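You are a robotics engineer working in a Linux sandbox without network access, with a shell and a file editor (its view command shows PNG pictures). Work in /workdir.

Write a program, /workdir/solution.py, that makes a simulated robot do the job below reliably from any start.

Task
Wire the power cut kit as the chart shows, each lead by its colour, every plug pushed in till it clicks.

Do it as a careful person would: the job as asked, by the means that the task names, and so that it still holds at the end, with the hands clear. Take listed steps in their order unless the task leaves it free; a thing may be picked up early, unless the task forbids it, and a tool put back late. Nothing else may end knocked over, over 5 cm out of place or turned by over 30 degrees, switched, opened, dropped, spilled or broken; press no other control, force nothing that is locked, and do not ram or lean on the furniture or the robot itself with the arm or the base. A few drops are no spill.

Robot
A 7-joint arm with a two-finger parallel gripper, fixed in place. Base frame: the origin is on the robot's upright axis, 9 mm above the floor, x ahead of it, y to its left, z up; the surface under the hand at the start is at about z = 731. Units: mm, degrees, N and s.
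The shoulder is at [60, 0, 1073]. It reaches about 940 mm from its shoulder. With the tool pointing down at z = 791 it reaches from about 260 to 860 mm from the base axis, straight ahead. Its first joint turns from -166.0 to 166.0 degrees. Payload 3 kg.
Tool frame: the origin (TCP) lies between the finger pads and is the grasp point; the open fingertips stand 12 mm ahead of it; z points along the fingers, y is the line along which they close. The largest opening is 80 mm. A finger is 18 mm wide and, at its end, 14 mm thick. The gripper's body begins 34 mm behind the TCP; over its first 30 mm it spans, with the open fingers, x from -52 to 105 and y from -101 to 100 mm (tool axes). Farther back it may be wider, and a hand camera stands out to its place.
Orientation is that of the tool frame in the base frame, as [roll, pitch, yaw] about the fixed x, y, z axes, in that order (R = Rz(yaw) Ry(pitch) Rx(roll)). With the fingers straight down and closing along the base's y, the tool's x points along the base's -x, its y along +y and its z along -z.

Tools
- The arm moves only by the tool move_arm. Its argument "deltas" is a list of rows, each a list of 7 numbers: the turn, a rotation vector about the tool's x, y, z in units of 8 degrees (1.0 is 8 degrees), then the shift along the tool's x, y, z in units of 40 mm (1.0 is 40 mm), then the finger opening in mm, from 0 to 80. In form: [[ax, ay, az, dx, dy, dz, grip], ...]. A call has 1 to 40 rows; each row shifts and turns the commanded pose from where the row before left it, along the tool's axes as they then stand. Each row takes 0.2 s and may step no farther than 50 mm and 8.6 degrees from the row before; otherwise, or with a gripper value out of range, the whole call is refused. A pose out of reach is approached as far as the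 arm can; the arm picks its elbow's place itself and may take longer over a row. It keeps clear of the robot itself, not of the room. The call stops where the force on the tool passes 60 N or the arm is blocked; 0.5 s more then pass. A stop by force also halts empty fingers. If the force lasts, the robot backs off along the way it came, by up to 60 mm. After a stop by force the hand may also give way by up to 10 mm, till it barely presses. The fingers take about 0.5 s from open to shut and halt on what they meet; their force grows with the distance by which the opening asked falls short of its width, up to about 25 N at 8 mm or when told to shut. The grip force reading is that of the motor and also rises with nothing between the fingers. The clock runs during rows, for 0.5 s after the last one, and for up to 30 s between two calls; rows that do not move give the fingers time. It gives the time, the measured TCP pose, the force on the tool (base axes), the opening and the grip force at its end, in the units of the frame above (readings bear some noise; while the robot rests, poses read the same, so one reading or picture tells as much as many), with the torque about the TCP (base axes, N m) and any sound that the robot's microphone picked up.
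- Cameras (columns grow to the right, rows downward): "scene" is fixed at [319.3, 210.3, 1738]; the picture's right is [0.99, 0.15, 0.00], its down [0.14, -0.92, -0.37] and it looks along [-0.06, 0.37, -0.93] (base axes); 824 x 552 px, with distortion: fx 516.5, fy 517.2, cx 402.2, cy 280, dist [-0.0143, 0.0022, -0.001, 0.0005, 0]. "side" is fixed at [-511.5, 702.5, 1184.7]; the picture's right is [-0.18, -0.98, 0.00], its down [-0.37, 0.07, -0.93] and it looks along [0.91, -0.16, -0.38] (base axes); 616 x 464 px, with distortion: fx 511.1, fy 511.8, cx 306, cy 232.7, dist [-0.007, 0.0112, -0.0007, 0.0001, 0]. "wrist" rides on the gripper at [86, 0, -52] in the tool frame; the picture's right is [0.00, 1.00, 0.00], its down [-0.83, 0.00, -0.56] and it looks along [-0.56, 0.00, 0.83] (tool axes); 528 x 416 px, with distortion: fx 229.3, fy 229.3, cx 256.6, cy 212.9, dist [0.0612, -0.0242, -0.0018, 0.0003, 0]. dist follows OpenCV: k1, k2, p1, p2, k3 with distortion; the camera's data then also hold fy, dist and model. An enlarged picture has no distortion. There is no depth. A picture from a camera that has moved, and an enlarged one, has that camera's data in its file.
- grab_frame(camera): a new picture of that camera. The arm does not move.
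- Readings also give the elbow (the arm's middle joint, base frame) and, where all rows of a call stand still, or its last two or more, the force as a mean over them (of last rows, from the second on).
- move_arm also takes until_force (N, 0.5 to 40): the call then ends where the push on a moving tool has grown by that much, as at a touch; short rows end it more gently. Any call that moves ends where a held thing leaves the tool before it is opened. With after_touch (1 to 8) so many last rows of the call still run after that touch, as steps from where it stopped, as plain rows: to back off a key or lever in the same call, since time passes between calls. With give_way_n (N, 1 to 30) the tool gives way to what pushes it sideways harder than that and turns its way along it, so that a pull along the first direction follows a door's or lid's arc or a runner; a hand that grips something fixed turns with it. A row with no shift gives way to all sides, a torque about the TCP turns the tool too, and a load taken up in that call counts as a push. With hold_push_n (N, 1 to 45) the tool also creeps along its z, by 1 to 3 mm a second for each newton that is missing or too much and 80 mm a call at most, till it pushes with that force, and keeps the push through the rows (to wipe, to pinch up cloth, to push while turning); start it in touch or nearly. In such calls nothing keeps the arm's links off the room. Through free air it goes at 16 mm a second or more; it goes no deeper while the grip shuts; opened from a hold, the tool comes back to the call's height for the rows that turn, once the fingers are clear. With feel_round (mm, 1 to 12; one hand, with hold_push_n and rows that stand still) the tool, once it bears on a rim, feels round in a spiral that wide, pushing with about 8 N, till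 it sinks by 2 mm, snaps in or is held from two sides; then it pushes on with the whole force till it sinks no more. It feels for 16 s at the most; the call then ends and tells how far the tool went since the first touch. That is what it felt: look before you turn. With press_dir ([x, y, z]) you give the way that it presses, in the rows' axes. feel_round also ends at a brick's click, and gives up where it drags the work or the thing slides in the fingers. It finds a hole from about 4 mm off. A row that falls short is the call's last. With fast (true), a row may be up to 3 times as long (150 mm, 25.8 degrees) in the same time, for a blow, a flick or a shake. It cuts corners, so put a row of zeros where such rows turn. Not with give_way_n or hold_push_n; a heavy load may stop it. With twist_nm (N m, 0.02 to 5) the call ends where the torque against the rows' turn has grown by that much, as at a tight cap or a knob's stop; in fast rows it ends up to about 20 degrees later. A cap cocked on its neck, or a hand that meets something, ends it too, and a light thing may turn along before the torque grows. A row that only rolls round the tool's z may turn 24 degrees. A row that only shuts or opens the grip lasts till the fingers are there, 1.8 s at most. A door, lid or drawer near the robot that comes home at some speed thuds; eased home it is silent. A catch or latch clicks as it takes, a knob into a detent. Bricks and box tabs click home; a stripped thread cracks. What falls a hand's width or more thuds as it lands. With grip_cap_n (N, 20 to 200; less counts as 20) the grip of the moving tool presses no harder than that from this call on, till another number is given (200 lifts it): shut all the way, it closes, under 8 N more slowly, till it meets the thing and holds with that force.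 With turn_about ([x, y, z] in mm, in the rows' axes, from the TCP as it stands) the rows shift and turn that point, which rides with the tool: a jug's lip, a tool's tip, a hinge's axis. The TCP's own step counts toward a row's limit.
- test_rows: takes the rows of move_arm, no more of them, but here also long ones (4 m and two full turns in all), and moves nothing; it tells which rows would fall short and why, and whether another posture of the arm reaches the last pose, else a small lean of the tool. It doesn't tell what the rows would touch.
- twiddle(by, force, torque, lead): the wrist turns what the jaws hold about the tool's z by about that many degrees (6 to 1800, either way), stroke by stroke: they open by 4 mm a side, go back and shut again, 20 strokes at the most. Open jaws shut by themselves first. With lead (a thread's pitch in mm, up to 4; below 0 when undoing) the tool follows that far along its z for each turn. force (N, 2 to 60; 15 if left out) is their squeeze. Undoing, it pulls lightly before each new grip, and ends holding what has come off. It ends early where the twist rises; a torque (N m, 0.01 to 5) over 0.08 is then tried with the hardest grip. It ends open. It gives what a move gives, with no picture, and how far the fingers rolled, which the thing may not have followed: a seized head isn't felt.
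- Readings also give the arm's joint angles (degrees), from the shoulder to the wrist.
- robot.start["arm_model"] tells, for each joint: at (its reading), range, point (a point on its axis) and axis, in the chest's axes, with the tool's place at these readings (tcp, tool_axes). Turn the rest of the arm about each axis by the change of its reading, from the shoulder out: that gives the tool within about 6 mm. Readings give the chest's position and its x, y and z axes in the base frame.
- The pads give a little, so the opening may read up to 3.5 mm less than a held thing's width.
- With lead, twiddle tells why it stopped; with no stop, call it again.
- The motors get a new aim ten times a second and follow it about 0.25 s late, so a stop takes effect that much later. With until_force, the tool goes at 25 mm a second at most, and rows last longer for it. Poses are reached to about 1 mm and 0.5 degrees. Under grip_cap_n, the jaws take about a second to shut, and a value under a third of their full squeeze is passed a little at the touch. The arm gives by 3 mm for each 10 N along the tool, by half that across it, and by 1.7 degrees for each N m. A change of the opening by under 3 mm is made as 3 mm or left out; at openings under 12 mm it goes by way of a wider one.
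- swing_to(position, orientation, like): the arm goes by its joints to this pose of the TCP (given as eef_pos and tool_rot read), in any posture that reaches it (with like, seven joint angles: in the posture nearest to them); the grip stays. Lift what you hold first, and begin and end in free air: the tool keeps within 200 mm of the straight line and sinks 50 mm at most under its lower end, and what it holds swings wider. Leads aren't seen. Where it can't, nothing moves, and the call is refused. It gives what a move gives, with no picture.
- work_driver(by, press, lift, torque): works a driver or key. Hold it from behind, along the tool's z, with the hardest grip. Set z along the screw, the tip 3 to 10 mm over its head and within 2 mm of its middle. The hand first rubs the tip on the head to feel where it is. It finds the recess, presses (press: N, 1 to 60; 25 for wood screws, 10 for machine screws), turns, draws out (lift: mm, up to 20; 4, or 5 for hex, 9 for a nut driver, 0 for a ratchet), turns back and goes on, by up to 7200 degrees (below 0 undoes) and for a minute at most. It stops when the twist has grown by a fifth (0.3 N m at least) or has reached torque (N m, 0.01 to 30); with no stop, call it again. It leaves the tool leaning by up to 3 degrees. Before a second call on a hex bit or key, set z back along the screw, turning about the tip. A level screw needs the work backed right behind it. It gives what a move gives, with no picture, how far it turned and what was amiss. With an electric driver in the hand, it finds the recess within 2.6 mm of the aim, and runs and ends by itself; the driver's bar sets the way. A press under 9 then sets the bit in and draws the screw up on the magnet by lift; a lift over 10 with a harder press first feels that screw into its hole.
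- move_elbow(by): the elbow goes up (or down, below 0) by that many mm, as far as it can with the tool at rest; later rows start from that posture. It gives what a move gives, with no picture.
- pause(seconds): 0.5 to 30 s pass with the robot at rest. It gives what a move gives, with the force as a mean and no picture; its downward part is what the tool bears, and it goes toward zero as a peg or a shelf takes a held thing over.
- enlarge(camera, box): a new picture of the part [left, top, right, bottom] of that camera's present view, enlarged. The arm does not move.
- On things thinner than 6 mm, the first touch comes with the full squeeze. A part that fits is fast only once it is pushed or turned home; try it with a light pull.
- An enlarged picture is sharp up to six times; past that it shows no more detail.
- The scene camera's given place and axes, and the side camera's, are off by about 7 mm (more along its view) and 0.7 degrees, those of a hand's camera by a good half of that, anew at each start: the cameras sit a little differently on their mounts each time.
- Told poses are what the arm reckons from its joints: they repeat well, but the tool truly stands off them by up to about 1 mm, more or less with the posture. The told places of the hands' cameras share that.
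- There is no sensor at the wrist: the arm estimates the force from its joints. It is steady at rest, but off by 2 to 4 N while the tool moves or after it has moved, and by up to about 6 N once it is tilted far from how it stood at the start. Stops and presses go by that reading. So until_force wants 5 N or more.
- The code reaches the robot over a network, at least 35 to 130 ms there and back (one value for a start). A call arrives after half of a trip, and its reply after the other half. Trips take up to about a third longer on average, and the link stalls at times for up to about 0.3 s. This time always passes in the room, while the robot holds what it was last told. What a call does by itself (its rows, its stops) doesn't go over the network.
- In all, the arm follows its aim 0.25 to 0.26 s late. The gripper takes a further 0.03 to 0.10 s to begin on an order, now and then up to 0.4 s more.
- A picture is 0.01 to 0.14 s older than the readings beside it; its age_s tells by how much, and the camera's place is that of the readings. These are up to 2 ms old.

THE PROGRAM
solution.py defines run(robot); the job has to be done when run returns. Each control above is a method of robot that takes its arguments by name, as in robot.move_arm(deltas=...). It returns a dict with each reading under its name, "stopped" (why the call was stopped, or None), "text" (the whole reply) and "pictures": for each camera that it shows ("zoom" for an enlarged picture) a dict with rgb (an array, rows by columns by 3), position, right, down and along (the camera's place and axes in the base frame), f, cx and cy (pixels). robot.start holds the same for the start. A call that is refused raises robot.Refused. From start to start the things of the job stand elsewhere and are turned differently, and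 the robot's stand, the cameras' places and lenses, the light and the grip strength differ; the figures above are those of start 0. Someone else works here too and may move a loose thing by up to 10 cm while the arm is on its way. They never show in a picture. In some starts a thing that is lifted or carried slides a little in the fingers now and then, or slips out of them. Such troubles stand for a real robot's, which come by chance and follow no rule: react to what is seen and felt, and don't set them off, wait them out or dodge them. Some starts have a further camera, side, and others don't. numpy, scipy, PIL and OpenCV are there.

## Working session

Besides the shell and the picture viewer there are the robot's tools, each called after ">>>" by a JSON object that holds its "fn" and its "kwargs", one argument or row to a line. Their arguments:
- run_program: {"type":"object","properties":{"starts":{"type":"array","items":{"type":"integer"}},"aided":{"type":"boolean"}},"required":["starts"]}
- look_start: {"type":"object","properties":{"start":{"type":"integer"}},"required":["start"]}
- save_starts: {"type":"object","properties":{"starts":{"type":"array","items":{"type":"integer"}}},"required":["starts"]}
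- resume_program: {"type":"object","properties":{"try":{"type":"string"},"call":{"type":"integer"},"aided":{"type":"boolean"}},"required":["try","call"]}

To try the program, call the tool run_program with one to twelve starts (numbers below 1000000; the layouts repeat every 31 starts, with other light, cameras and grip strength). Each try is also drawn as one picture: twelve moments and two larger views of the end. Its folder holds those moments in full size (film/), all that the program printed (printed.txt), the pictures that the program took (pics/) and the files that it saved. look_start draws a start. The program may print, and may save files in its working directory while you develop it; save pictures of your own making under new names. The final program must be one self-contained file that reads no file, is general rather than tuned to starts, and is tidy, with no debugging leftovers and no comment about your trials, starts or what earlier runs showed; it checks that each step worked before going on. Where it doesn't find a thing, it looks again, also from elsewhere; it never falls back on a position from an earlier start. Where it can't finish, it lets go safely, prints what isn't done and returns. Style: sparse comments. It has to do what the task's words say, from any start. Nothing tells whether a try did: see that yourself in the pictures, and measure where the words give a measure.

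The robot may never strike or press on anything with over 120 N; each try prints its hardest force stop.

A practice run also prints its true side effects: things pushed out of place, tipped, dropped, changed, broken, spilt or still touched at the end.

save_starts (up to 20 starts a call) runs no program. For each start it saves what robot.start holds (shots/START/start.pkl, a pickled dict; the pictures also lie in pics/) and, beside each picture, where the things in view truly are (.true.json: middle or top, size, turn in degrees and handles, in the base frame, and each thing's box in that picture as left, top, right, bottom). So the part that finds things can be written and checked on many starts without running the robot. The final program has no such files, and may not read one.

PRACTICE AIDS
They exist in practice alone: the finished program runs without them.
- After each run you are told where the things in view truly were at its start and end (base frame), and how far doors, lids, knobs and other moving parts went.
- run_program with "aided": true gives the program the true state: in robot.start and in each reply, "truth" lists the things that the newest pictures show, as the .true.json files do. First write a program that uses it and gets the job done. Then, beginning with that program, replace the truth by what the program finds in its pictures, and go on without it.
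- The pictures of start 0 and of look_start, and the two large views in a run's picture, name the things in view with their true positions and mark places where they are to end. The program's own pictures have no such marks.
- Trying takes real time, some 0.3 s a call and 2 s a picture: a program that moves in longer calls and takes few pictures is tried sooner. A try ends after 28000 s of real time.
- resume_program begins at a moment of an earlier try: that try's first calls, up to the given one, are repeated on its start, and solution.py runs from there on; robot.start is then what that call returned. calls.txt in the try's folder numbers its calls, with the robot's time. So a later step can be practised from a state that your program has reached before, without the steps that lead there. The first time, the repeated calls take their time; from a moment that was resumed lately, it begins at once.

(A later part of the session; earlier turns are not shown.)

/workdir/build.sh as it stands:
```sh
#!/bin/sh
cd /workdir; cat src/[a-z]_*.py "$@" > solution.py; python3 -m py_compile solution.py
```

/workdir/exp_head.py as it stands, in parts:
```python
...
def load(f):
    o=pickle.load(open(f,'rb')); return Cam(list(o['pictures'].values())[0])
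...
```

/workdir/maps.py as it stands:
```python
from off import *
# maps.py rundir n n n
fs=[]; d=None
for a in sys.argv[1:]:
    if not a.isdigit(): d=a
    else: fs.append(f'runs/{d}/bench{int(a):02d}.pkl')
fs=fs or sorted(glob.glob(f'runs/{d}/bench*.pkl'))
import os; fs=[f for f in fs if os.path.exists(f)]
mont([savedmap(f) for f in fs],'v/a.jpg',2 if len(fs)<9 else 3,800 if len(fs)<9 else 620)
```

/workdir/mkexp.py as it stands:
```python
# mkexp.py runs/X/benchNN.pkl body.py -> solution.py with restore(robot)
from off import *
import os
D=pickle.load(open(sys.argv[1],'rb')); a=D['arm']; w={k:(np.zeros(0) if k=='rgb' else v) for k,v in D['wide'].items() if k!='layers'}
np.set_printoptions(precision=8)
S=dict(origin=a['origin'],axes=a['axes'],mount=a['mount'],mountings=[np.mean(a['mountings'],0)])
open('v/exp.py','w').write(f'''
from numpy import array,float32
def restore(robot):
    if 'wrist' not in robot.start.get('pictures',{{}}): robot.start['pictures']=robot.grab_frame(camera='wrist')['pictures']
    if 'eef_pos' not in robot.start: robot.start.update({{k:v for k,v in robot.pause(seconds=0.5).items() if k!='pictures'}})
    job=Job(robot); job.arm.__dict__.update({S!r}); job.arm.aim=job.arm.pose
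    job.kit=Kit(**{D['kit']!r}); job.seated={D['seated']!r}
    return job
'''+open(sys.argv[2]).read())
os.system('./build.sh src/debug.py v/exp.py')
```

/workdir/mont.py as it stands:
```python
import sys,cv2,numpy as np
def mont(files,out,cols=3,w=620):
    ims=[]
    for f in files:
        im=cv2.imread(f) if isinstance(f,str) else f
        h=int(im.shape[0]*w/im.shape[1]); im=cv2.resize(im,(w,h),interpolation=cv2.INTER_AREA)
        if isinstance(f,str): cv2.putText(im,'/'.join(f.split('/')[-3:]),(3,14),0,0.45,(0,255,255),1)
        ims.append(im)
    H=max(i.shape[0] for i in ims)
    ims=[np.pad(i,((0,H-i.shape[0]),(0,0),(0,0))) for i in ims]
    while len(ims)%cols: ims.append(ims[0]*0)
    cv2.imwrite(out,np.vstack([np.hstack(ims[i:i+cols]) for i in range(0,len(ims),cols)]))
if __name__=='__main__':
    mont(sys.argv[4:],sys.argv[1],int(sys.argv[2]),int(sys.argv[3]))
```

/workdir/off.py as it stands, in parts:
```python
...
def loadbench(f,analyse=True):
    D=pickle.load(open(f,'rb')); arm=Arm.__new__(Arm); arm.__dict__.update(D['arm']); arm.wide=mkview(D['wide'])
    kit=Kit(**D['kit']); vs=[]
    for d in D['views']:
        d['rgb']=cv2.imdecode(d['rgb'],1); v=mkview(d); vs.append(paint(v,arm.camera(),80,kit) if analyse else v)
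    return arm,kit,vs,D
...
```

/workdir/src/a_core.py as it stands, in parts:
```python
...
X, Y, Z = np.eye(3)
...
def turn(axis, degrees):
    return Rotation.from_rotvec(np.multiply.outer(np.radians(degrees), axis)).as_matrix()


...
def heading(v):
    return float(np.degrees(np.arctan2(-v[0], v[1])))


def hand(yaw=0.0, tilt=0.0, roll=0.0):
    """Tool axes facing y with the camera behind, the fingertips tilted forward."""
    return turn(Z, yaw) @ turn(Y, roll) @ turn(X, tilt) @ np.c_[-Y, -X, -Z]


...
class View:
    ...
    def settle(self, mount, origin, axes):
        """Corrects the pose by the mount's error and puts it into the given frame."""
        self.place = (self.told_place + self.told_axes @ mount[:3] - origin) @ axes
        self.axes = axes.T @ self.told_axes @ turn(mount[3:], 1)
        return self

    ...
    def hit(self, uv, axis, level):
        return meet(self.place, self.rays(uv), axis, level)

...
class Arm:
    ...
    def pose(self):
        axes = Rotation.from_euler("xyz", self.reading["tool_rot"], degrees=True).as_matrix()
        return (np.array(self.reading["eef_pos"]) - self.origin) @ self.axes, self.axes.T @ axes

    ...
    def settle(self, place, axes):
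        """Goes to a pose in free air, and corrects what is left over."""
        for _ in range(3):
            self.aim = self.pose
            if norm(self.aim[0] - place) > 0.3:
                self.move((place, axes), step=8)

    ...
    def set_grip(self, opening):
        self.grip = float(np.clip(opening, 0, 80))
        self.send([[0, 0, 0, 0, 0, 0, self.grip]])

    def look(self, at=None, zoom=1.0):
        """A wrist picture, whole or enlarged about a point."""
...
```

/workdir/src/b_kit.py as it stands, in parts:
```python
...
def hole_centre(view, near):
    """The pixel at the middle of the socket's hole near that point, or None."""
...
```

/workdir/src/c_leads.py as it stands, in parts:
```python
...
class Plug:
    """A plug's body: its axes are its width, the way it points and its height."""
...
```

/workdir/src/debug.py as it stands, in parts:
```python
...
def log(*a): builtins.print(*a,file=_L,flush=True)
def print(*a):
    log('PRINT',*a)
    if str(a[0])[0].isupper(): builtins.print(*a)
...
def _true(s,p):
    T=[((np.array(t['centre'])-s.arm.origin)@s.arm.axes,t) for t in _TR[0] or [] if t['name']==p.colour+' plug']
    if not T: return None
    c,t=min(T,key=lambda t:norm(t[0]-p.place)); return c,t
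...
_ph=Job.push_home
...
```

>>> {"fn": "run_program", "kwargs": {
  "starts": [1,2,3,5,7,8,19,22]
}}

```text
start 1: the program ran to its end; ended at 2132 s after 1485 calls; force stops 1, the hardest at 60 N; side effects: none; picture: runs/016_start1/film.png
truly, at the start (base frame, mm): yellow lead middle [257.0, 537.0, 744.0]; yellow plug middle [247.0, 668.0, 747.0], turned -7.0 degrees; yellow plug middle [316.0, 574.0, 747.0], turned 5.0 degrees; red lead middle [26.0, 669.0, 744.0]; red plug middle [69.0, 774.0, 747.0], turned -53.0 degrees; red plug middle [108.0, 696.0, 747.0], turned -24.0 degrees; white lead middle [410.0, 423.0, 746.0]; white plug middle [451.0, 514.0, 747.0], turned -67.0 degrees; white plug middle [518.0, 436.0, 747.0], turned -40.0 degrees; blue lead middle [406.0, 469.0, 744.0]; blue plug middle [369.0, 574.0, 747.0], turned -14.0 degrees; blue plug middle [489.0, 543.0, 747.0], turned -14.0 degrees; green lead middle [726.0, 294.0, 744.0]; green plug middle [711.0, 386.0, 747.0], turned -40.0 degrees; green plug middle [839.0, 354.0, 748.0], turned -40.0 degrees
truly, at the end (base frame, mm): yellow lead middle [264.0, 673.0, 765.0]; yellow plug middle [228.0, 800.0, 779.0], turned -36.0 degrees; yellow plug middle [395.0, 673.0, 779.0], turned -37.0 degrees; red lead middle [317.0, 619.0, 764.0]; red plug middle [315.0, 732.0, 780.0], turned -36.0 degrees; red plug middle [427.0, 650.0, 779.0], turned -36.0 degrees; white lead middle [480.0, 510.0, 760.0]; white plug middle [458.0, 627.0, 779.0], turned -37.0 degrees; white plug middle [586.0, 535.0, 779.0], turned -35.0 degrees; blue lead middle [512.0, 486.0, 762.0]; blue plug middle [490.0, 604.0, 779.0], turned -36.0 degrees; blue plug middle [640.0, 494.0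, 779.0], turned -37.0 degrees; green lead middle [547.0, 457.0, 770.0]; green plug middle [522.0, 580.0, 780.0], turned -34.0 degrees; green plug middle [644.0, 443.0, 749.0], turned -40.0 degrees
Not plugged in: weather radio

start 2: the program ran to its end; ended at 1200 s after 950 calls; force stops 0; side effects: none; picture: runs/016_start2/film.png
truly, at the start (base frame, mm): yellow lead middle [271.0, 598.0, 746.0]; yellow plug middle [253.0, 695.0, 749.0], turned -36.0 degrees; yellow plug middle [358.0, 668.0, 749.0], turned -7.0 degrees; red lead middle [31.0, 600.0, 735.0]; red plug middle [51.0, 729.0, 749.0], turned -19.0 degrees; red plug middle [130.0, 601.0, 751.0], turned -46.0 degrees; white lead middle [584.0, 408.0, 746.0]; white plug middle [639.0, 523.0, 749.0], turned -46.0 degrees; white plug middle [669.0, 411.0, 749.0], turned -39.0 degrees; blue lead middle [479.0, 412.0, 746.0]; blue plug middle [464.0, 521.0, 749.0], turned -10.0 degrees; blue plug middle [513.0, 479.0, 749.0], turned 22.0 degrees; green lead middle [737.0, 242.0, 746.0]; green plug middle [672.0, 306.0, 749.0], turned 18.0 degrees; green plug middle [743.0, 353.0, 749.0], turned 18.0 degrees
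truly, at the end (base frame, mm): yellow lead middle [265.0, 654.0, 765.0]; yellow plug middle [230.0, 780.0, 781.0], turned -35.0 degrees; yellow plug middle [397.0, 655.0, 781.0], turned -36.0 degrees; red lead middle [319.0, 603.0, 762.0]; red plug middle [317.0, 714.0, 781.0], turned -36.0 degrees; red plug middle [429.0, 632.0, 780.0], turned -36.0 degrees; white lead middle [468.0, 511.0, 769.0]; white plug middle [461.0, 608.0, 781.0], turned -153.0 degrees; white plug middle [589.0, 518.0, 780.0], turned -36.0 degrees; blue lead middle [521.0, 466.0, 761.0]; blue plug middle [493.0, 586.0, 781.0], turned -35.0 degrees; blue plug middle [644.0, 477.0, 781.0], turned -36.0 degrees; green lead middle [576.0, 433.0, 768.0]; green plug middle [525.0, 561.0, 781.0], turned -31.0 degrees; green plug middle [717.0, 423.0, 781.0], turned -42.0 degrees
All ten plugs have clicked home.

start 3: the program ran to its end; ended at 861 s after 565 calls; force stops 0; side effects: none; picture: runs/016_start3/film.png
truly, at the start (base frame, mm): yellow lead middle [434.0, 498.0, 735.0]; yellow plug middle [519.0, 570.0, 738.0], turned -83.0 degrees; yellow plug middle [533.0, 447.0, 738.0], turned -83.0 degrees; red lead middle [248.0, 720.0, 735.0]; red plug middle [326.0, 792.0, 738.0], turned -78.0 degrees; red plug middle [352.0, 693.0, 738.0], turned -77.0 degrees; white lead middle [609.0, 277.0, 735.0]; white plug middle [643.0, 382.0, 738.0], turned -46.0 degrees; white plug middle [705.0, 308.0, 738.0], turned -44.0 degrees; blue lead middle [495.0, 405.0, 736.0]; blue plug middle [486.0, 508.0, 738.0], turned -36.0 degrees; blue plug middle [617.0, 444.0, 738.0], turned -46.0 degrees; green lead middle [624.0, 271.0, 736.0]; green plug middle [726.0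, 330.0, 738.0], turned -114.0 degrees; green plug middle [699.0, 201.0, 739.0], turned -75.0 degrees
truly, at the end (base frame, mm): yellow lead middle [456.0, 609.0, 755.0]; yellow plug middle [466.0, 740.0, 770.0], turned -56.0 degrees; yellow plug middle [579.0, 567.0, 770.0], turned -56.0 degrees; red lead middle [489.0, 541.0, 753.0]; red plug middle [525.0, 649.0, 770.0], turned -57.0 degrees; red plug middle [601.0, 534.0, 770.0], turned -56.0 degrees; white lead middle [597.0, 384.0, 754.0]; white plug middle [623.0, 501.0, 770.0], turned -56.0 degrees; white plug middle [711.0, 370.0, 770.0], turned -56.0 degrees; blue lead middle [620.0, 359.0, 754.0]; blue plug middle [645.0, 467.0, 770.0], turned -57.0 degrees; blue plug middle [748.0, 313.0, 770.0], turned -59.0 degrees; green lead middle [661.0, 302.0, 755.0]; green plug middle [668.0, 433.0, 770.0], turned -55.0 degrees; green plug middle [789.0, 237.0, 775.0], turned -65.0 degrees
All ten plugs have clicked home.

start 5: the program ran to its end; ended at 611 s after 421 calls; force stops 0; side effects: none; picture: runs/016_start5/film.png
truly, at the start (base frame, mm): yellow lead middle [327.0, 373.0, 743.0]; yellow plug middle [328.0, 471.0, 746.0], turned -49.0 degrees; yellow plug middle [464.0, 388.0, 746.0], turned -75.0 degrees; red lead middle [204.0, 687.0, 743.0]; red plug middle [287.0, 791.0, 746.0], turned -61.0 degrees; red plug middle [297.0, 637.0, 746.0], turned -75.0 degrees; white lead middle [504.0, 233.0, 743.0]; white plug middle [576.0, 300.0, 746.0], turned -74.0 degrees; white plug middle [589.0, 265.0, 746.0], turned -44.0 degrees; blue lead middle [455.0, 325.0, 743.0]; blue plug middle [406.0, 417.0, 747.0], turned -33.0 degrees; blue plug middle [528.0,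 411.0, 746.0], turned -2.0 degrees; green lead middle [588.0, 88.0, 743.0]; green plug middle [634.0, 196.0, 746.0], turned -58.0 degrees; green plug middle [710.0, 49.0, 746.0], turned -82.0 degrees
truly, at the end (base frame, mm): yellow lead middle [351.0, 552.0, 769.0]; yellow plug middle [353.0, 681.0, 780.0], turned -51.0 degrees; yellow plug middle [479.0, 525.0, 780.0], turned -52.0 degrees; red lead middle [392.0, 487.0, 766.0]; red plug middle [420.0, 598.0, 780.0], turned -51.0 degrees; red plug middle [506.0, 492.0, 780.0], turned -52.0 degrees; white lead middle [526.0, 337.0, 761.0]; white plug middle [532.0, 459.0, 780.0], turned -51.0 degrees; white plug middle [630.0, 337.0, 780.0], turned -51.0 degrees; blue lead middle [551.0, 300.0, 763.0]; blue plug middle [558.0, 426.0, 780.0], turned -51.0 degrees; blue plug middle [673.0, 284.0, 780.0], turned -51.0 degrees; green lead middle [597.0, 255.0, 767.0]; green plug middle [584.0, 393.0, 780.0], turned -50.0 degrees; green plug middle [727.0, 212.0, 782.0], turned -52.0 degrees
All ten plugs have clicked home.

start 7: the program ran to its end; ended at 785 s after 557 calls; force stops 0; side effects: none; picture: runs/016_start7/film.png
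truly, at the start (base frame, mm): yellow lead middle [152.0, 613.0, 752.0]; yellow plug middle [212.0, 719.0, 750.0], turned -57.0 degrees; yellow plug middle [248.0, 570.0, 751.0], turned -106.0 degrees; red lead middle [132.0, 626.0, 749.0]; red plug middle [143.0, 724.0, 750.0], turned -59.0 degrees; red plug middle [254.0, 651.0, 750.0], turned -41.0 degrees; white lead middle [511.0, 383.0, 749.0]; white plug middle [496.0, 510.0, 750.0], turned -9.0 degrees; white plug middle [629.0, 394.0, 750.0], turned -67.0 degrees; blue lead middle [314.0, 528.0, 747.0]; blue plug middle [314.0, 626.0, 750.0], turned -40.0 degrees; blue plug middle [423.0, 580.0, 750.0], turned -40.0 degrees; green lead middle [525.0, 324.0, 748.0]; green plug middle [538.0, 428.0, 750.0], turned -59.0 degrees; green plug middle [652.0, 331.0, 750.0], turned -57.0 degrees
truly, at the end (base frame, mm): yellow lead middle [262.0, 659.0, 771.0]; yellow plug middle [214.0, 785.0, 782.0], turned -33.0 degrees; yellow plug middle [386.0, 668.0, 782.0], turned -33.0 degrees; red lead middle [310.0, 611.0, 763.0]; red plug middle [303.0, 723.0, 782.0], turned -34.0 degrees; red plug middle [419.0, 646.0, 782.0], turned -33.0 degrees; white lead middle [420.0, 486.0, 756.0]; white plug middle [452.0, 624.0, 781.0], turned -33.0 degrees; white plug middle [527.0, 436.0, 750.0], turned -59.0 degrees; blue lead middle [518.0, 479.0, 769.0]; blue plug middle [485.0, 602.0, 782.0], turned -33.0 degrees; blue plug middle [640.0, 500.0, 782.0], turned -34.0 degrees; green lead middle [577.0, 454.0, 771.0]; green plug middle [517.0, 580.0, 782.0], turned -33.0 degrees; green plug middle [715.0, 447.0, 782.0], turned -35.0 degrees
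Not plugged in: standby lamp

start 8: the program ran to its end; ended at 633 s after 460 calls; force stops 0; side effects: none; picture: runs/016_start8/film.png
truly, at the start (base frame, mm): yellow lead middle [176.0, 581.0, 750.0]; yellow plug middle [209.0, 697.0, 753.0], turned -36.0 degrees; yellow plug middle [263.0, 599.0, 753.0], turned -21.0 degrees; red lead middle [133.0, 713.0, 750.0]; red plug middle [136.0, 832.0, 753.0], turned -17.0 degrees; red plug middle [233.0, 745.0, 753.0], turned -36.0 degrees; white lead middle [352.0, 384.0, 749.0]; white plug middle [404.0, 497.0, 753.0], turned -51.0 degrees; white plug middle [450.0, 364.0, 753.0], turned -35.0 degrees; blue lead middle [382.0, 447.0, 751.0]; blue plug middle [336.0, 564.0, 753.0], turned -11.0 degrees; blue plug middle [511.0, 482.0, 753.0], turned -49.0 degrees; green lead middle [559.0, 224.0, 750.0]; green plug middle [539.0, 344.0, 753.0], turned -25.0 degrees; green plug middle [663.0, 266.0, 753.0], turned -24.0 degrees
truly, at the end (base frame, mm): yellow lead middle [263.0, 649.0, 769.0]; yellow plug middle [241.0, 776.0, 784.0], turned -42.0 degrees; yellow plug middle [395.0, 635.0, 784.0], turned -42.0 degrees; red lead middle [311.0, 591.0, 767.0]; red plug middle [321.0, 701.0, 785.0], turned -41.0 degrees; red plug middle [425.0, 609.0, 784.0], turned -42.0 degrees; white lead middle [450.0, 471.0, 767.0]; white plug middle [454.0, 583.0, 784.0], turned -42.0 degrees; white plug middle [572.0, 479.0, 784.0], turned -42.0 degrees; blue lead middle [498.0, 433.0, 767.0]; blue plug middle [483.0, 557.0, 784.0], turned -41.0 degrees; blue plug middle [623.0, 433.0, 784.0], turned -42.0 degrees; green lead middle [547.0, 396.0, 774.0]; green plug middle [512.0, 530.0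, 784.0], turned -41.0 degrees; green plug middle [683.0, 369.0, 789.0], turned -45.0 degrees
All ten plugs have clicked home.

start 19: the program ran to its end; ended at 551 s after 558 calls; force stops 0; side effects: none; picture: runs/016_start19/film.png
truly, at the start (base frame, mm): yellow lead middle [336.0, 360.0, 750.0]; yellow plug middle [355.0, 436.0, 751.0], turned -58.0 degrees; yellow plug middle [459.0, 384.0, 752.0], turned -70.0 degrees; red lead middle [169.0, 655.0, 748.0]; red plug middle [198.0, 788.0, 751.0], turned -42.0 degrees; red plug middle [290.0, 604.0, 751.0], turned -79.0 degrees; white lead middle [506.0, 227.0, 748.0]; white plug middle [514.0, 309.0, 751.0], turned -47.0 degrees; white plug middle [557.0, 310.0, 751.0], turned 10.0 degrees; blue lead middle [329.0, 374.0, 749.0]; blue plug middle [398.0, 464.0, 751.0], turned -68.0 degrees; blue plug middle [434.0, 348.0, 752.0], turned -70.0 degrees; green lead middle [641.0, 98.0, 748.0]; green plug middle [603.0, 201.0, 751.0], turned 0.0 degrees; green plug middle [700.0, 180.0, 752.0], turned -2.0 degrees
truly, at the end (base frame, mm): yellow lead middle [371.0, 458.0, 761.0]; yellow plug middle [290.0, 534.0, 758.0], turned 35.0 degrees; yellow plug middle [432.0, 536.0, 783.0], turned -50.0 degrees; red lead middle [171.0, 654.0, 748.0]; red plug middle [199.0, 783.0, 751.0], turned -38.0 degrees; red plug middle [291.0, 614.0, 751.0], turned -76.0 degrees; white lead middle [506.0, 227.0, 748.0]; white plug middle [514.0, 309.0, 751.0], turned -47.0 degrees; white plug middle [557.0, 310.0, 751.0], turned 10.0 degrees; blue lead middle [384.0, 451.0, 760.0]; blue plug middle [427.0, 531.0, 751.0], turned -76.0 degrees; blue plug middle [505.0, 444.0, 784.0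], turned -55.0 degrees; green lead middle [541.0, 275.0, 773.0]; green plug middle [531.0, 413.0, 783.0], turned -51.0 degrees; green plug middle [671.0, 226.0, 788.0], turned -55.0 degrees; wiring chart middle [715.0, 662.0, 1019.0], turned -51.0 degrees
Not plugged in: solar panel, battery pack, hub battery, hub lamp, standby lamp, router

start 22: the program ran to its end; ended at 979 s after 760 calls; force stops 0; side effects: none; picture: runs/016_start22/film.png
truly, at the start (base frame, mm): yellow lead middle [392.0, 400.0, 738.0]; yellow plug middle [400.0, 506.0, 740.0], turned -63.0 degrees; yellow plug middle [526.0, 395.0, 740.0], turned -69.0 degrees; red lead middle [355.0, 662.0, 737.0]; red plug middle [388.0, 785.0, 740.0], turned -62.0 degrees; red plug middle [470.0, 627.0, 740.0], turned -49.0 degrees; white lead middle [524.0, 258.0, 738.0]; white plug middle [607.0, 344.0, 740.0], turned -69.0 degrees; white plug middle [618.0, 224.0, 740.0], turned -72.0 degrees; blue lead middle [504.0, 351.0, 737.0]; blue plug middle [565.0, 416.0, 740.0], turned -105.0 degrees; blue plug middle [617.0, 323.0, 740.0], turned -70.0 degrees; green lead middle [607.0, 56.0, 737.0]; green plug middle [601.0, 162.0, 740.0], turned -24.0 degrees; green plug middle [696.0, 118.0, 741.0], turned -25.0 degrees
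truly, at the end (base frame, mm): yellow lead middle [460.0, 517.0, 757.0]; yellow plug middle [468.0, 651.0, 771.0], turned -57.0 degrees; yellow plug middle [581.0, 474.0, 771.0], turned -58.0 degrees; red lead middle [489.0, 452.0, 753.0]; red plug middle [526.0, 558.0, 771.0], turned -57.0 degrees; red plug middle [603.0, 441.0, 771.0], turned -56.0 degrees; white lead middle [595.0, 297.0, 752.0]; white plug middle [624.0, 408.0, 771.0], turned -56.0 degrees; white plug middle [712.0, 278.0, 771.0], turned -57.0 degrees; blue lead middle [629.0, 251.0, 758.0]; blue plug middle [645.0, 376.0, 772.0], turned -57.0 degrees; blue plug middle [749.0, 221.0, 771.0], turned -57.0 degrees; green lead middle [667.0, 204.0, 764.0]; green plug middle [667.0, 344.0, 771.0], turned -55.0 degrees; green plug middle [792.0, 143.0, 776.0], turned -58.0 degrees
All ten plugs have clicked home.
```

```bash
cd /workdir; python3 summ.py 016
```

```text
1>  1:wL+ 2:wR+ 3:yR+ 4:yL+ 5:bR-+ 6:bL+ 7:rR+ 8:rLC25 9:rL+ 10:gL+ 11:gR-----!nogo 12:gR-----!nogo!thud 13:gRT 14:gRC17 15:gR-----!nogo 16:gRC66 17:gRT 18:gRC16 19:gR-----!nogo 20:gRC120 21:gRC68 22:gRT 23:gRC16 24:gR-----!nogo 25:gRC123 26:gRC60 27:gRC191 28:gRT 29:gRC17 30:gR-----!nogo 31:gRC183 32:gRC242 33:gRC125 34:gRC65 35:gRT 36:gRC17 37:gRC196!FORCE 38:gR-----!nogo 39:gRC125 40:gRC240 <Not plugged in: weather radio> 2132s
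2> (v19,10) 1:yL+(v19,10) 2:yR+(v19,10) 3:bR+(v19,10) 4:bL+(v19,10) 5:rR+(v19,10) 6:rL+(v19,10) 7:gL+(v19,10) 8:gRC77(v19,10) 9:gR+(v19,10) 10:wLC75!snag(v19,10) 11:wLC42 12:wL+(v19,10) 13:wRC16!snag(v19,10) 14:wRC23!snag(v19,10) 15:wRC24!snag(v19,10) 16:wRC25!snag(v19,10) 17:wRC119 18:wR+ chk10 OK 1200s
3>  1:gR+ 2:gLC40 3:gL+ 4:bR+ 5:bLT 6:bL+ 7:yL+ 8:yR+ 9:rR+ 10:rL+ 11:wLC33!snag 12:wLT!snag 13:wLC77 14:wL+ 15:wRC69 16:wR+ chk10 OK 861s
5>  1:yR+ 2:yL+ 3:wL+ 4:wR+ 5:gR+ 6:gL+ 7:bR+ 8:bL+ 9:rRC15 10:rR+ 11:rL+ chk10 OK 611s
7>  1:gR+ 2:gL+ 3:bR+ 4:bLT 5:bL+ 6:rR+ 7:rL+ 8:yL+ 9:yRC16 10:yR+ 11:wRC24 12:wLC32 13:wL+ 14:wRT(v19,10) <no loose plug can be taken> <Not plugged in: standby lamp> 779s
8>  1:bL+ 2:bR+ 3:wL+ 4:wR+ 5:gR+ 6:gLC17 7:gL+ 8:rR+ 9:rL+ 10:yL!moved 11:yR!moved 12:yL+ 13:yR+ chk10 OK 633s
19>  1:gL+ 2:gR+ 3:yLT 4:yL-----!nogo(v19,8) 5:yR+(v19,8) 6:bL--+(v19,8) <no loose plug can be taken> <Not plugged in: solar panel, battery pack, hub battery, hub lamp, standby lamp, router> 542s
22> (v19,10) 1:wR+(v19,10) 2:yR-+(v19,10) 3:yL+(v19,10) 4:wLC99(v19,10) 5:wL--+ 6:bR-+(v19,10) 7:gR+(v19,10) 8:gL+(v19,10) 9:bLC59(v19,10) 10:bLT(v19,10) 11:bL+(v19,10) 12:rRC67 13:rR-+ 14:rL+ chk10 OK 979s
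```

```bash
cd /workdir && cat > seg.sh <<'E'
#!/bin/sh
# seg.sh run n : log after BENCH n
awk -v n=$2 '/^BENCH/{p=($2==n)} /^survey/{p=0} p' runs/$1/log.txt | sed -E "s/\{'until_force': ([0-9]+)\}/u\1/; s/ +/ /g; s/\[ /[/g; s/ [0-9]+s / /" | cut -c1-${3:-190}
E
chmod +x seg.sh; grep -A2 ^sockets runs/016_start1/log.txt; ./seg.sh 016_start1 11 | grep -v "^ #[0-9]* [0-9]* \[" ; python3 - <<'E'
from off import *
arm,kit,vs,D=loadbench('runs/016_start1/bench12.pkl',False)
fs=sorted(glob.glob('runs/016_start1/pics/*wrist.png'))
mont([fs[5],fs[6]]+[v.rgb[...,::-1] for v in vs if 180<v.place[0]<400],'v/a.jpg',2,800)
E
```

```text
sockets [[-287.3 -177.8  -78.1  -39.1    0.    39.    78.1  157.   226.2  314.6]
 [   0.8   -0.7   -0.7   -0.3   -0.1    0.2    0.8    1.9    1.8   -2.2]
 [  39.2   39.2   39.2   39.    39.    39.    38.7   38.7   38.5   43.4]] mount [ 2.  -2.  -3.8 -0.1  0.1  0.1]
BENCH 11 9 views 1 loose 9 seated
choose
CHOSE weather radio green [318.4 -114.1 5.8] yaw -62 pitch 0 roll -1 w 11.0 mis 0.43 | grip [307.8 -119.7 15.4] yaw -62 tilt 29 o 25 cost 0 
take
ABOVE shift [1.6 -0.6 -0. ]
 #393 2 u9 [308.2 -122.2 21.1] y-61.8 t28.9 F [0.1 1. 1.2] o 24.8 
 #394 3 u9 [307.8 -120.8 15.7] y-61.8 t28.9 F [-0.9 0.5 -1.2] o 24.8 
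plug_in weather radio
 #396 2 u14 [307.5 -120.6 68.4] y-61.8 t28.8 F [0.8 -0.1 -0.1] o 12.5 
 #397 9 u14 [314.3 -49.8 68.5] y0.1 t28.8 F [-0.5 -0.4 0.5] o 12.5 
 #398 1 u14 [314.3 -44. 52.8] y-0.1 t28.8 F [0.3 -1.9 0.8] o 12.5 
 #402 14 u6 [314.1 -35.6 51.3] y0.4 t28.8 F [0.7 -0.9 -0.9] o 12.5 STOP 
 #403 24 u34 [314.2 -35.2 51.3] y0.3 t28.8 F [0. -3.4 0.5] o 12.5 STOP 
PUSH [314.6 -26.7 52.3] False
 #408 14 u6 [315.2 -36. 55.1] y-0.0 t28.8 F [0.1 -1.2 0.6] o 12.5 STOP 
 #409 25 u34 [315.4 -35.8 54.7] y0.4 t28.2 F [-0.3 -4.2 0.2] o 12.5 STOP 
PUSH [314.6 -26.7 54.9] False
 #414 14 u6 [314.8 -35.8 50.9] y-0.1 t29.3 F [1. 0.4 -0.3] o 12.5 STOP 
 #415 25 u34 [314.8 -35.7 51. ] y-0.1 t28.9 F [-0.8 -5. 2.2] o 12.5 STOP 
PUSH [314.6 -26.7 49.7] False
 #420 14 u6 [315.1 -36.2 45.9] y-0.2 t28.6 F [0.5 -1.3 0.5] o 12.5 STOP 
 #421 25 u34 [315.5 -36. 46.8] y-0.1 t28.5 F [-0.6 -3.9 0.9] o 12.5 STOP 
PUSH [314.6 -26.7 47.1] False
 #426 14 u6 [314.4 -36. 56.8] y-0.2 t29.0 F [0.3 -1.7 0.7] o 12.5 STOP 
 #427 25 u34 [314.5 -35.9 57.6] y0.4 t29.1 F [-1.3 -5.8 1.4] o 12.5 STOP 
PUSH [314.6 -26.7 57.5] False
PRINT the plug did not go into the weather radio socket
lay_down
 #429 1 u14 [314.7 -40.8 59.4] y-0.2 t29.1 F [0.1 -0.7 -0.7] o 12.5 
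 #430 2 u14 [294.3 -112.6 60. ] y-0.2 t29.1 F [-0.8 0.9 1. ] o 12.5 
 #431 2 u9 [294.2 -112.8 16.1] y-0.2 t29.1 F [0.4 -0.3 -0.7] o 12.5 
let_go
 #433 3 u9 [293.8 -131.5 99.2] y-0.2 t29.1 F [0.7 -0.6 -0.2] o 20.0 
```

View /workdir/v/a.jpg

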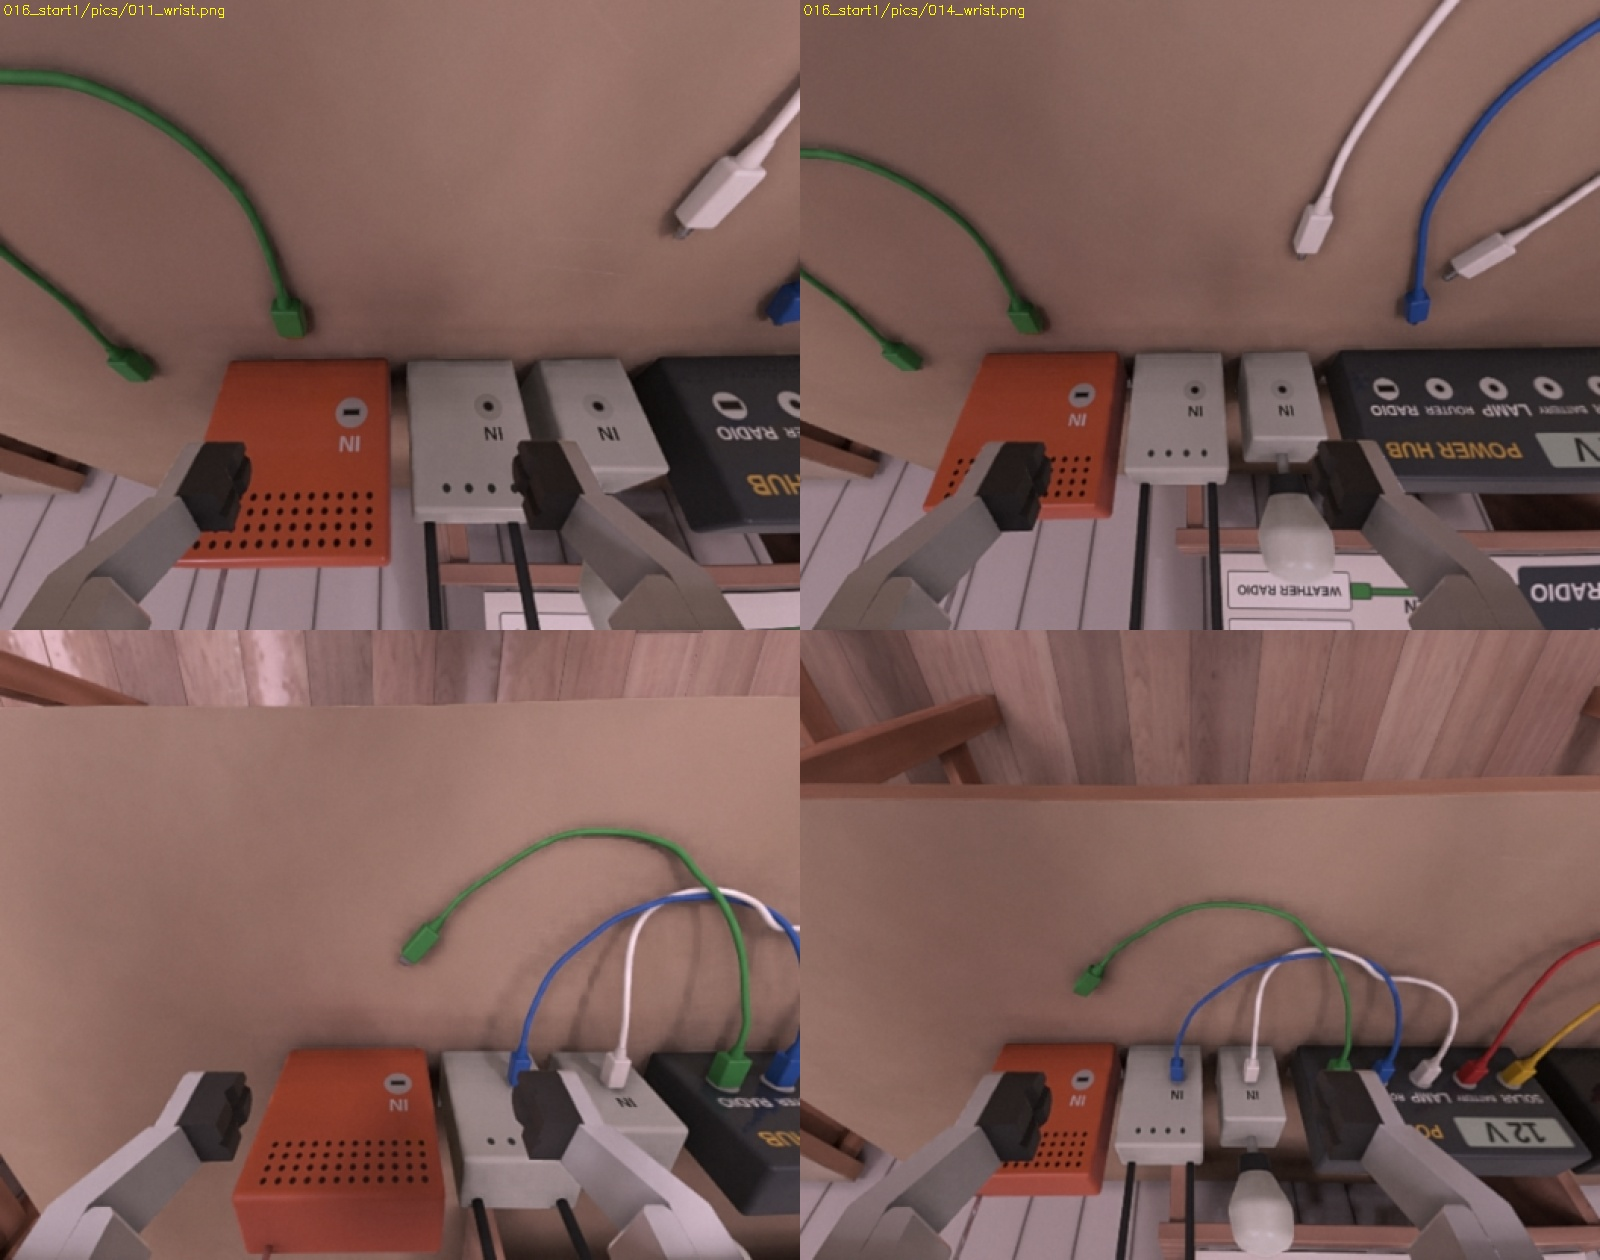

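```bash
cd /workdir && grep -A5 "CHOSE weather" runs/016_start1/log.txt | grep -E "CHOSE" | grep -v REST | cut -c1-100; grep -B1 "plug_in weather" runs/016_start*/log.txt | grep -o "start[0-9]*\|o [0-9.]* " | tr '\n' ' '; python3 - <<'E'
from off import *
import re
ims=[]
for d in ('016_start1','016_start3','016_start22'):
    L=open(f'runs/{d}/log.txt').read().splitlines()
    ch=[l for l in L if l.startswith('CHOSE')]
    zs=[f for f in sorted(glob.glob(f'runs/{d}/pics/*zoom.png'),key=lambda f:int(f.split('/')[-1].split('_')[0])) if 550<json.load(open(f[:-4]+'.json'))['f']<620]
    print(len(ch),len(zs))
    for c,f in zip(ch,zs):
        if 'weather' in c and 'CORD' not in c: ims.append(cv2.resize(cv2.imread(f)[130:310,160:370],None,fx=2,fy=2,interpolation=cv2.INTER_CUBIC))
mont(ims[:6]+ims[-2:],'v/a.jpg',4,420)
E
```

```text
CHOSE weather radio green [ 318.4 -114.1    5.8] yaw -62 pitch 0 roll -1 w 11.0 mis 0.43 | grip [ 30
CHOSE weather radio green [297.3 -99.    5.8] yaw -40 pitch 0 roll -2 w 10.3 mis 0.41 | grip [ 289.6
CHOSE weather radio green [288.7 -95.8   5.8] yaw -36 pitch 0 roll -1 w 9.9 mis 0.43 | grip [ 281.6 
CHOSE weather radio green [298.7 -98.9   5.8] yaw -37 pitch 0 roll -2 w 10.0 mis 0.44 | grip [ 291.5
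CHOSE weather radio green [293.4 -96.9   5.8] yaw -29 pitch 0 roll -2 w 9.9 mis 0.44 | grip [ 287.5 
CHOSE weather radio green [ 278.3 -101.2    5.8] yaw -30 pitch 0 roll 0 w 10.2 mis 0.49 | grip [ 272
CHOSE weather radio green [ 265.  -101.3    5.8] yaw -34 pitch 0 roll 0 w 10.7 mis 0.43 | grip [ 258
start1 o 12.5  start1 start1 o 12.5  start1 start1 o 12.5  start1 start1 o 12.5  start1 start1 o 12.5  start1 start1 o 12.5  start1 start1 o 12.8  start1 start19 o 13.2  start19 start2 o 10.9  start2 start22 o 12.3  start22 start3 o 13.0  start3 start5 o 12.3  start5 start7 o 11.5  start7 start8 o 12.5  start8 40 40
16 16
14 14
```

View /workdir/v/a.jpg

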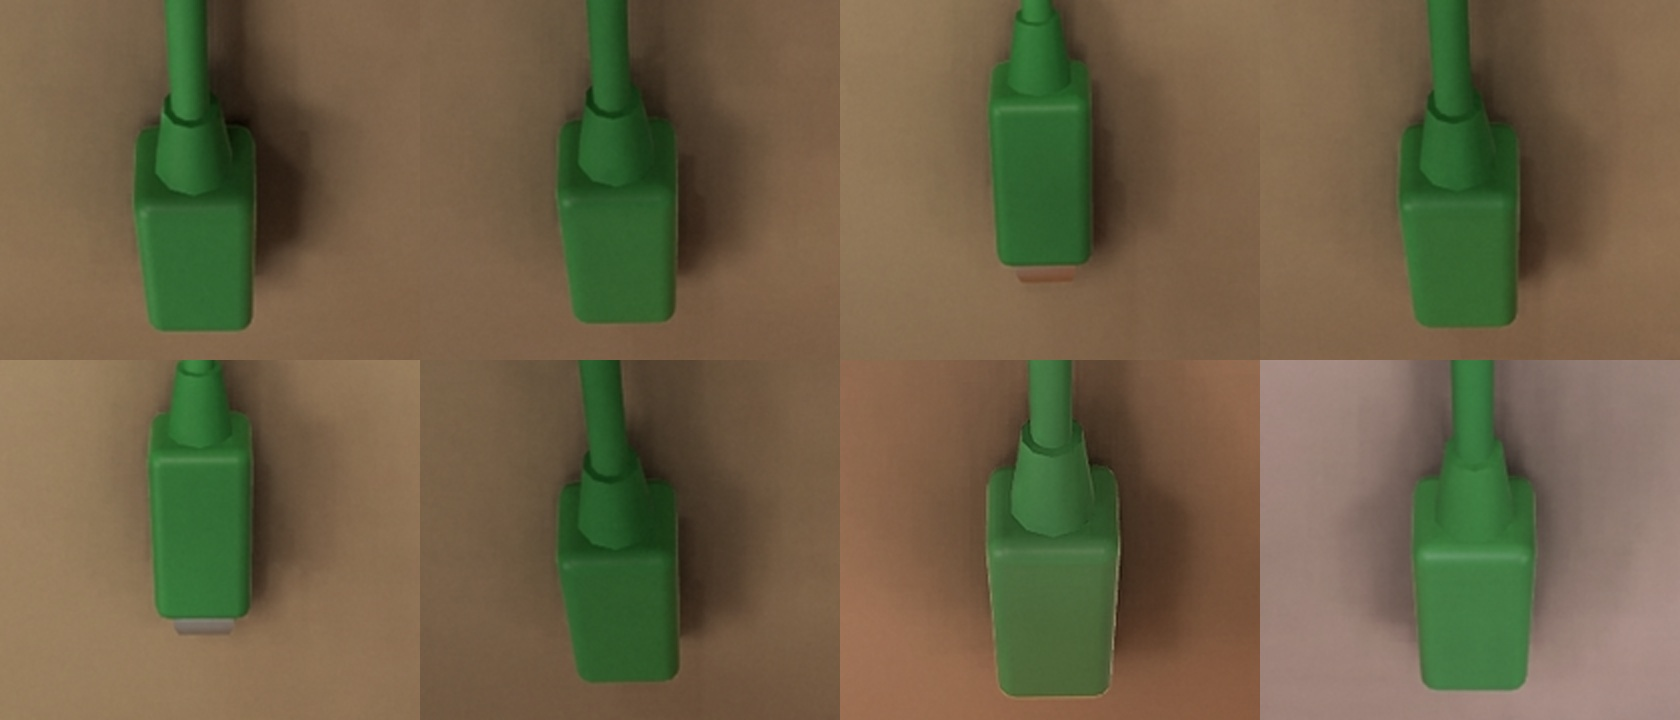

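```bash
cd /workdir && cat > v/e1.py <<'E'
def run(robot):
    job=restore(robot); arm=job.arm; arm.grip=0; S=job.kit.sockets['weather radio']; job.col='green'; ax=hand(0,29)
    def inhand():
        v=arm.look(arm.pose[0]-10*Z,3); t=_true(job,Plug('green',S,0)); g=turn(Z,t[1]['yaw'])@Y@arm.axes
        h=hole_centre(v,S)
        return t[0]-arm.pose[0],'t',t[1]['tilt'],'yaw %.0f'%heading(g),'hole',None if h is None else v.hit(h,1,S[1])-S
    arm.settle(np.array([S[0],-45,80]),ax); builtins.print(*inhand())
    arm.settle(np.array([S[0]+15,-45,80]),ax); builtins.print(*inhand())
    for dx in (2,0,-1.3,-2.6,-4,4):
        seat=np.array([S[0]+dx,-26.7,52.3]); arm.settle(seat-14*Y,ax); i=inhand()
        ok=_ph(job,S,seat,ax); builtins.print(dx,ok,*i)
        if ok: break
    arm.set_grip(20); arm.look(S,3); builtins.print(_true(job,Plug('green',S,0))[0]-S)
E
python3 mkexp.py runs/016_start1/bench11.pkl v/e1.py
```

```text
(no output)
```

>>> {"fn": "resume_program", "kwargs": {
  "try": "016_start1",
  "call": 398,
  "aided": true
}}

```text
start 1: the program ran to its end; ended at 635 s after 40 calls; force stops 0; side effects: none; picture: runs/017_start1/film.png
truly, at the start (base frame, mm): yellow lead middle [257.0, 537.0, 744.0]; yellow plug middle [247.0, 668.0, 747.0], turned -7.0 degrees; yellow plug middle [316.0, 574.0, 747.0], turned 5.0 degrees; red lead middle [26.0, 669.0, 744.0]; red plug middle [69.0, 774.0, 747.0], turned -53.0 degrees; red plug middle [108.0, 696.0, 747.0], turned -24.0 degrees; white lead middle [410.0, 423.0, 746.0]; white plug middle [451.0, 514.0, 747.0], turned -67.0 degrees; white plug middle [518.0, 436.0, 747.0], turned -40.0 degrees; blue lead middle [406.0, 469.0, 744.0]; blue plug middle [369.0, 574.0,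 747.0], turned -14.0 degrees; blue plug middle [489.0, 543.0, 747.0], turned -14.0 degrees; green lead middle [726.0, 294.0, 744.0]; green plug middle [711.0, 386.0, 747.0], turned -40.0 degrees; green plug middle [839.0, 354.0, 748.0], turned -40.0 degrees
truly, at the end (base frame, mm): yellow lead middle [264.0, 673.0, 765.0]; yellow plug middle [228.0, 800.0, 779.0], turned -36.0 degrees; yellow plug middle [395.0, 673.0, 779.0], turned -37.0 degrees; red lead middle [317.0, 619.0, 764.0]; red plug middle [315.0, 732.0, 780.0], turned -36.0 degrees; red plug middle [427.0, 650.0, 779.0], turned -36.0 degrees; white lead middle [479.0, 511.0, 762.0]; white plug middle [458.0, 627.0, 779.0], turned -36.0 degrees; white plug middle [585.0, 535.0, 779.0], turned -36.0 degrees; blue lead middle [513.0, 484.0, 764.0]; blue plug middle [490.0, 604.0, 779.0], turned -36.0 degrees; blue plug middle [641.0, 494.0, 779.0], turned -37.0 degrees; green lead middle [570.0, 449.0, 772.0]; green plug middle [522.0, 580.0, 779.0], turned -35.0 degrees; green plug middle [708.0, 435.0, 785.0], turned -37.0 degrees
[ 0.7 11.3 -7.9] t 90 yaw -0 hole [ 0.2 -0.   0.4]
[ 0.  12.2 -8.2] t 90 yaw -0 hole [ 1.3 -0.   0.2]
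2 False [-0.2 11.8 -8. ] t 90 yaw -0 hole None
0 False [-0.3 11.6 -7.7] t 91 yaw -0 hole None
-1.3 True [ 0.3 11.5 -8.5] t 88 yaw -0 hole None
[ -0.6 -16.    2.1]
```

```bash
cd /workdir && sed -E "s/\{'until_force': ([0-9]+)\}/u\1/; s/ +/ /g" runs/017_start1/log.txt | tail -21 | cut -c1-120; python3 maps.py 016_start19 3 4 5 6 7 016_start7 13 14 15
```

```text
 #16 608s 14 u6 [317.2 -36. 52.3] y-0.0 t29.0 F [ 1.1 -0.6 0.2] o 12.5 STOP 
 #17 611s 25 u34 [318.2 -35.9 52.4] y0.5 t28.5 F [-0.3 -4.7 1.8] o 12.5 STOP 
 #18 612s 2 [317.3 -41.5 52. ] y-0.4 t29.4 F [-0.2 -0.8 -1.1] o 12.5 
 #19 613s 1 [314.1 -40.1 53.2] y0.1 t28.9 F [ 0.2 0.2 -1.9] o 12.5 
 #20 614s 1 [315.4 -41.5 51.4] y0.1 t28.9 F [-0.8 -0.4 -2. ] o 12.5 
 #21 614s 1 [314.2 -39.8 53. ] y0.1 t29.4 F [-0.2 -1. 0. ] o 12.5 
 #23 615s 1 [313.8 -41.1 51.6] y-0.5 t28.9 F [-1.1 -0.8 -1.3] o 12.5 
 #24 616s 1 [315.5 -40.8 53.1] y0.0 t28.9 F [-0.3 0.6 -0.6] o 12.5 
 #25 617s 1 [314. -40.8 51.7] y0.0 t28.9 F [ 1.3 -0.2 -1.6] o 12.5 
 #26 619s 14 u6 [314.6 -35.2 50.8] y0.0 t28.9 F [ 0.2 -1.3 -0.3] o 12.5 STOP 
 #27 622s 24 u34 [314.6 -35.1 50.9] y0.2 t28.6 F [ 0.1 -4.9 -0.1] o 12.5 STOP 
 #28 623s 2 [314.1 -41.1 51.8] y0.1 t29.6 F [ 0.2 -0.7 -0.5] o 12.5 
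 #29 624s 1 [313.6 -41. 52.2] y0.0 t28.9 F [-0.4 -0.7 0.2] o 12.5 
 #30 624s 1 [313.4 -41. 51.7] y0.1 t28.9 F [-0.2 -0.5 -0.9] o 12.5 
 #31 625s 1 [313.7 -39.7 52.8] y0.1 t28.9 F [-0. -0.5 -0.4] o 12.5 
 #33 626s 1 [312.8 -41.1 52.6] y0.1 t28.9 F [-0.4 -0.9 -0.8] o 12.5 
 #34 627s 1 [313.8 -41.1 51.2] y0.1 t29.4 F [ 0.3 -0.1 -0.1] o 12.5 
 #35 627s 1 [313. -40.2 52.6] y-0.4 t28.9 F [ 0. -0.7 0. ] o 12.5 
 #36 629s 14 u6 [313.4 -36.5 51.9] y-0.5 t28.8 F [ 1.3 1.3 -2.4] o 12.5 STOP 
 #37 633s 25 u34 [313.3 -29.4 51.9] y-0.3 t28.5 F [-1.1 -5.2 -0.5] o 12.5 STOP heard: snap
 #38 635s 1 [313.4 -29.4 51.9] y-0.4 t28.6 F [ 0.7 -1.4 0.3] o 19.5 
```

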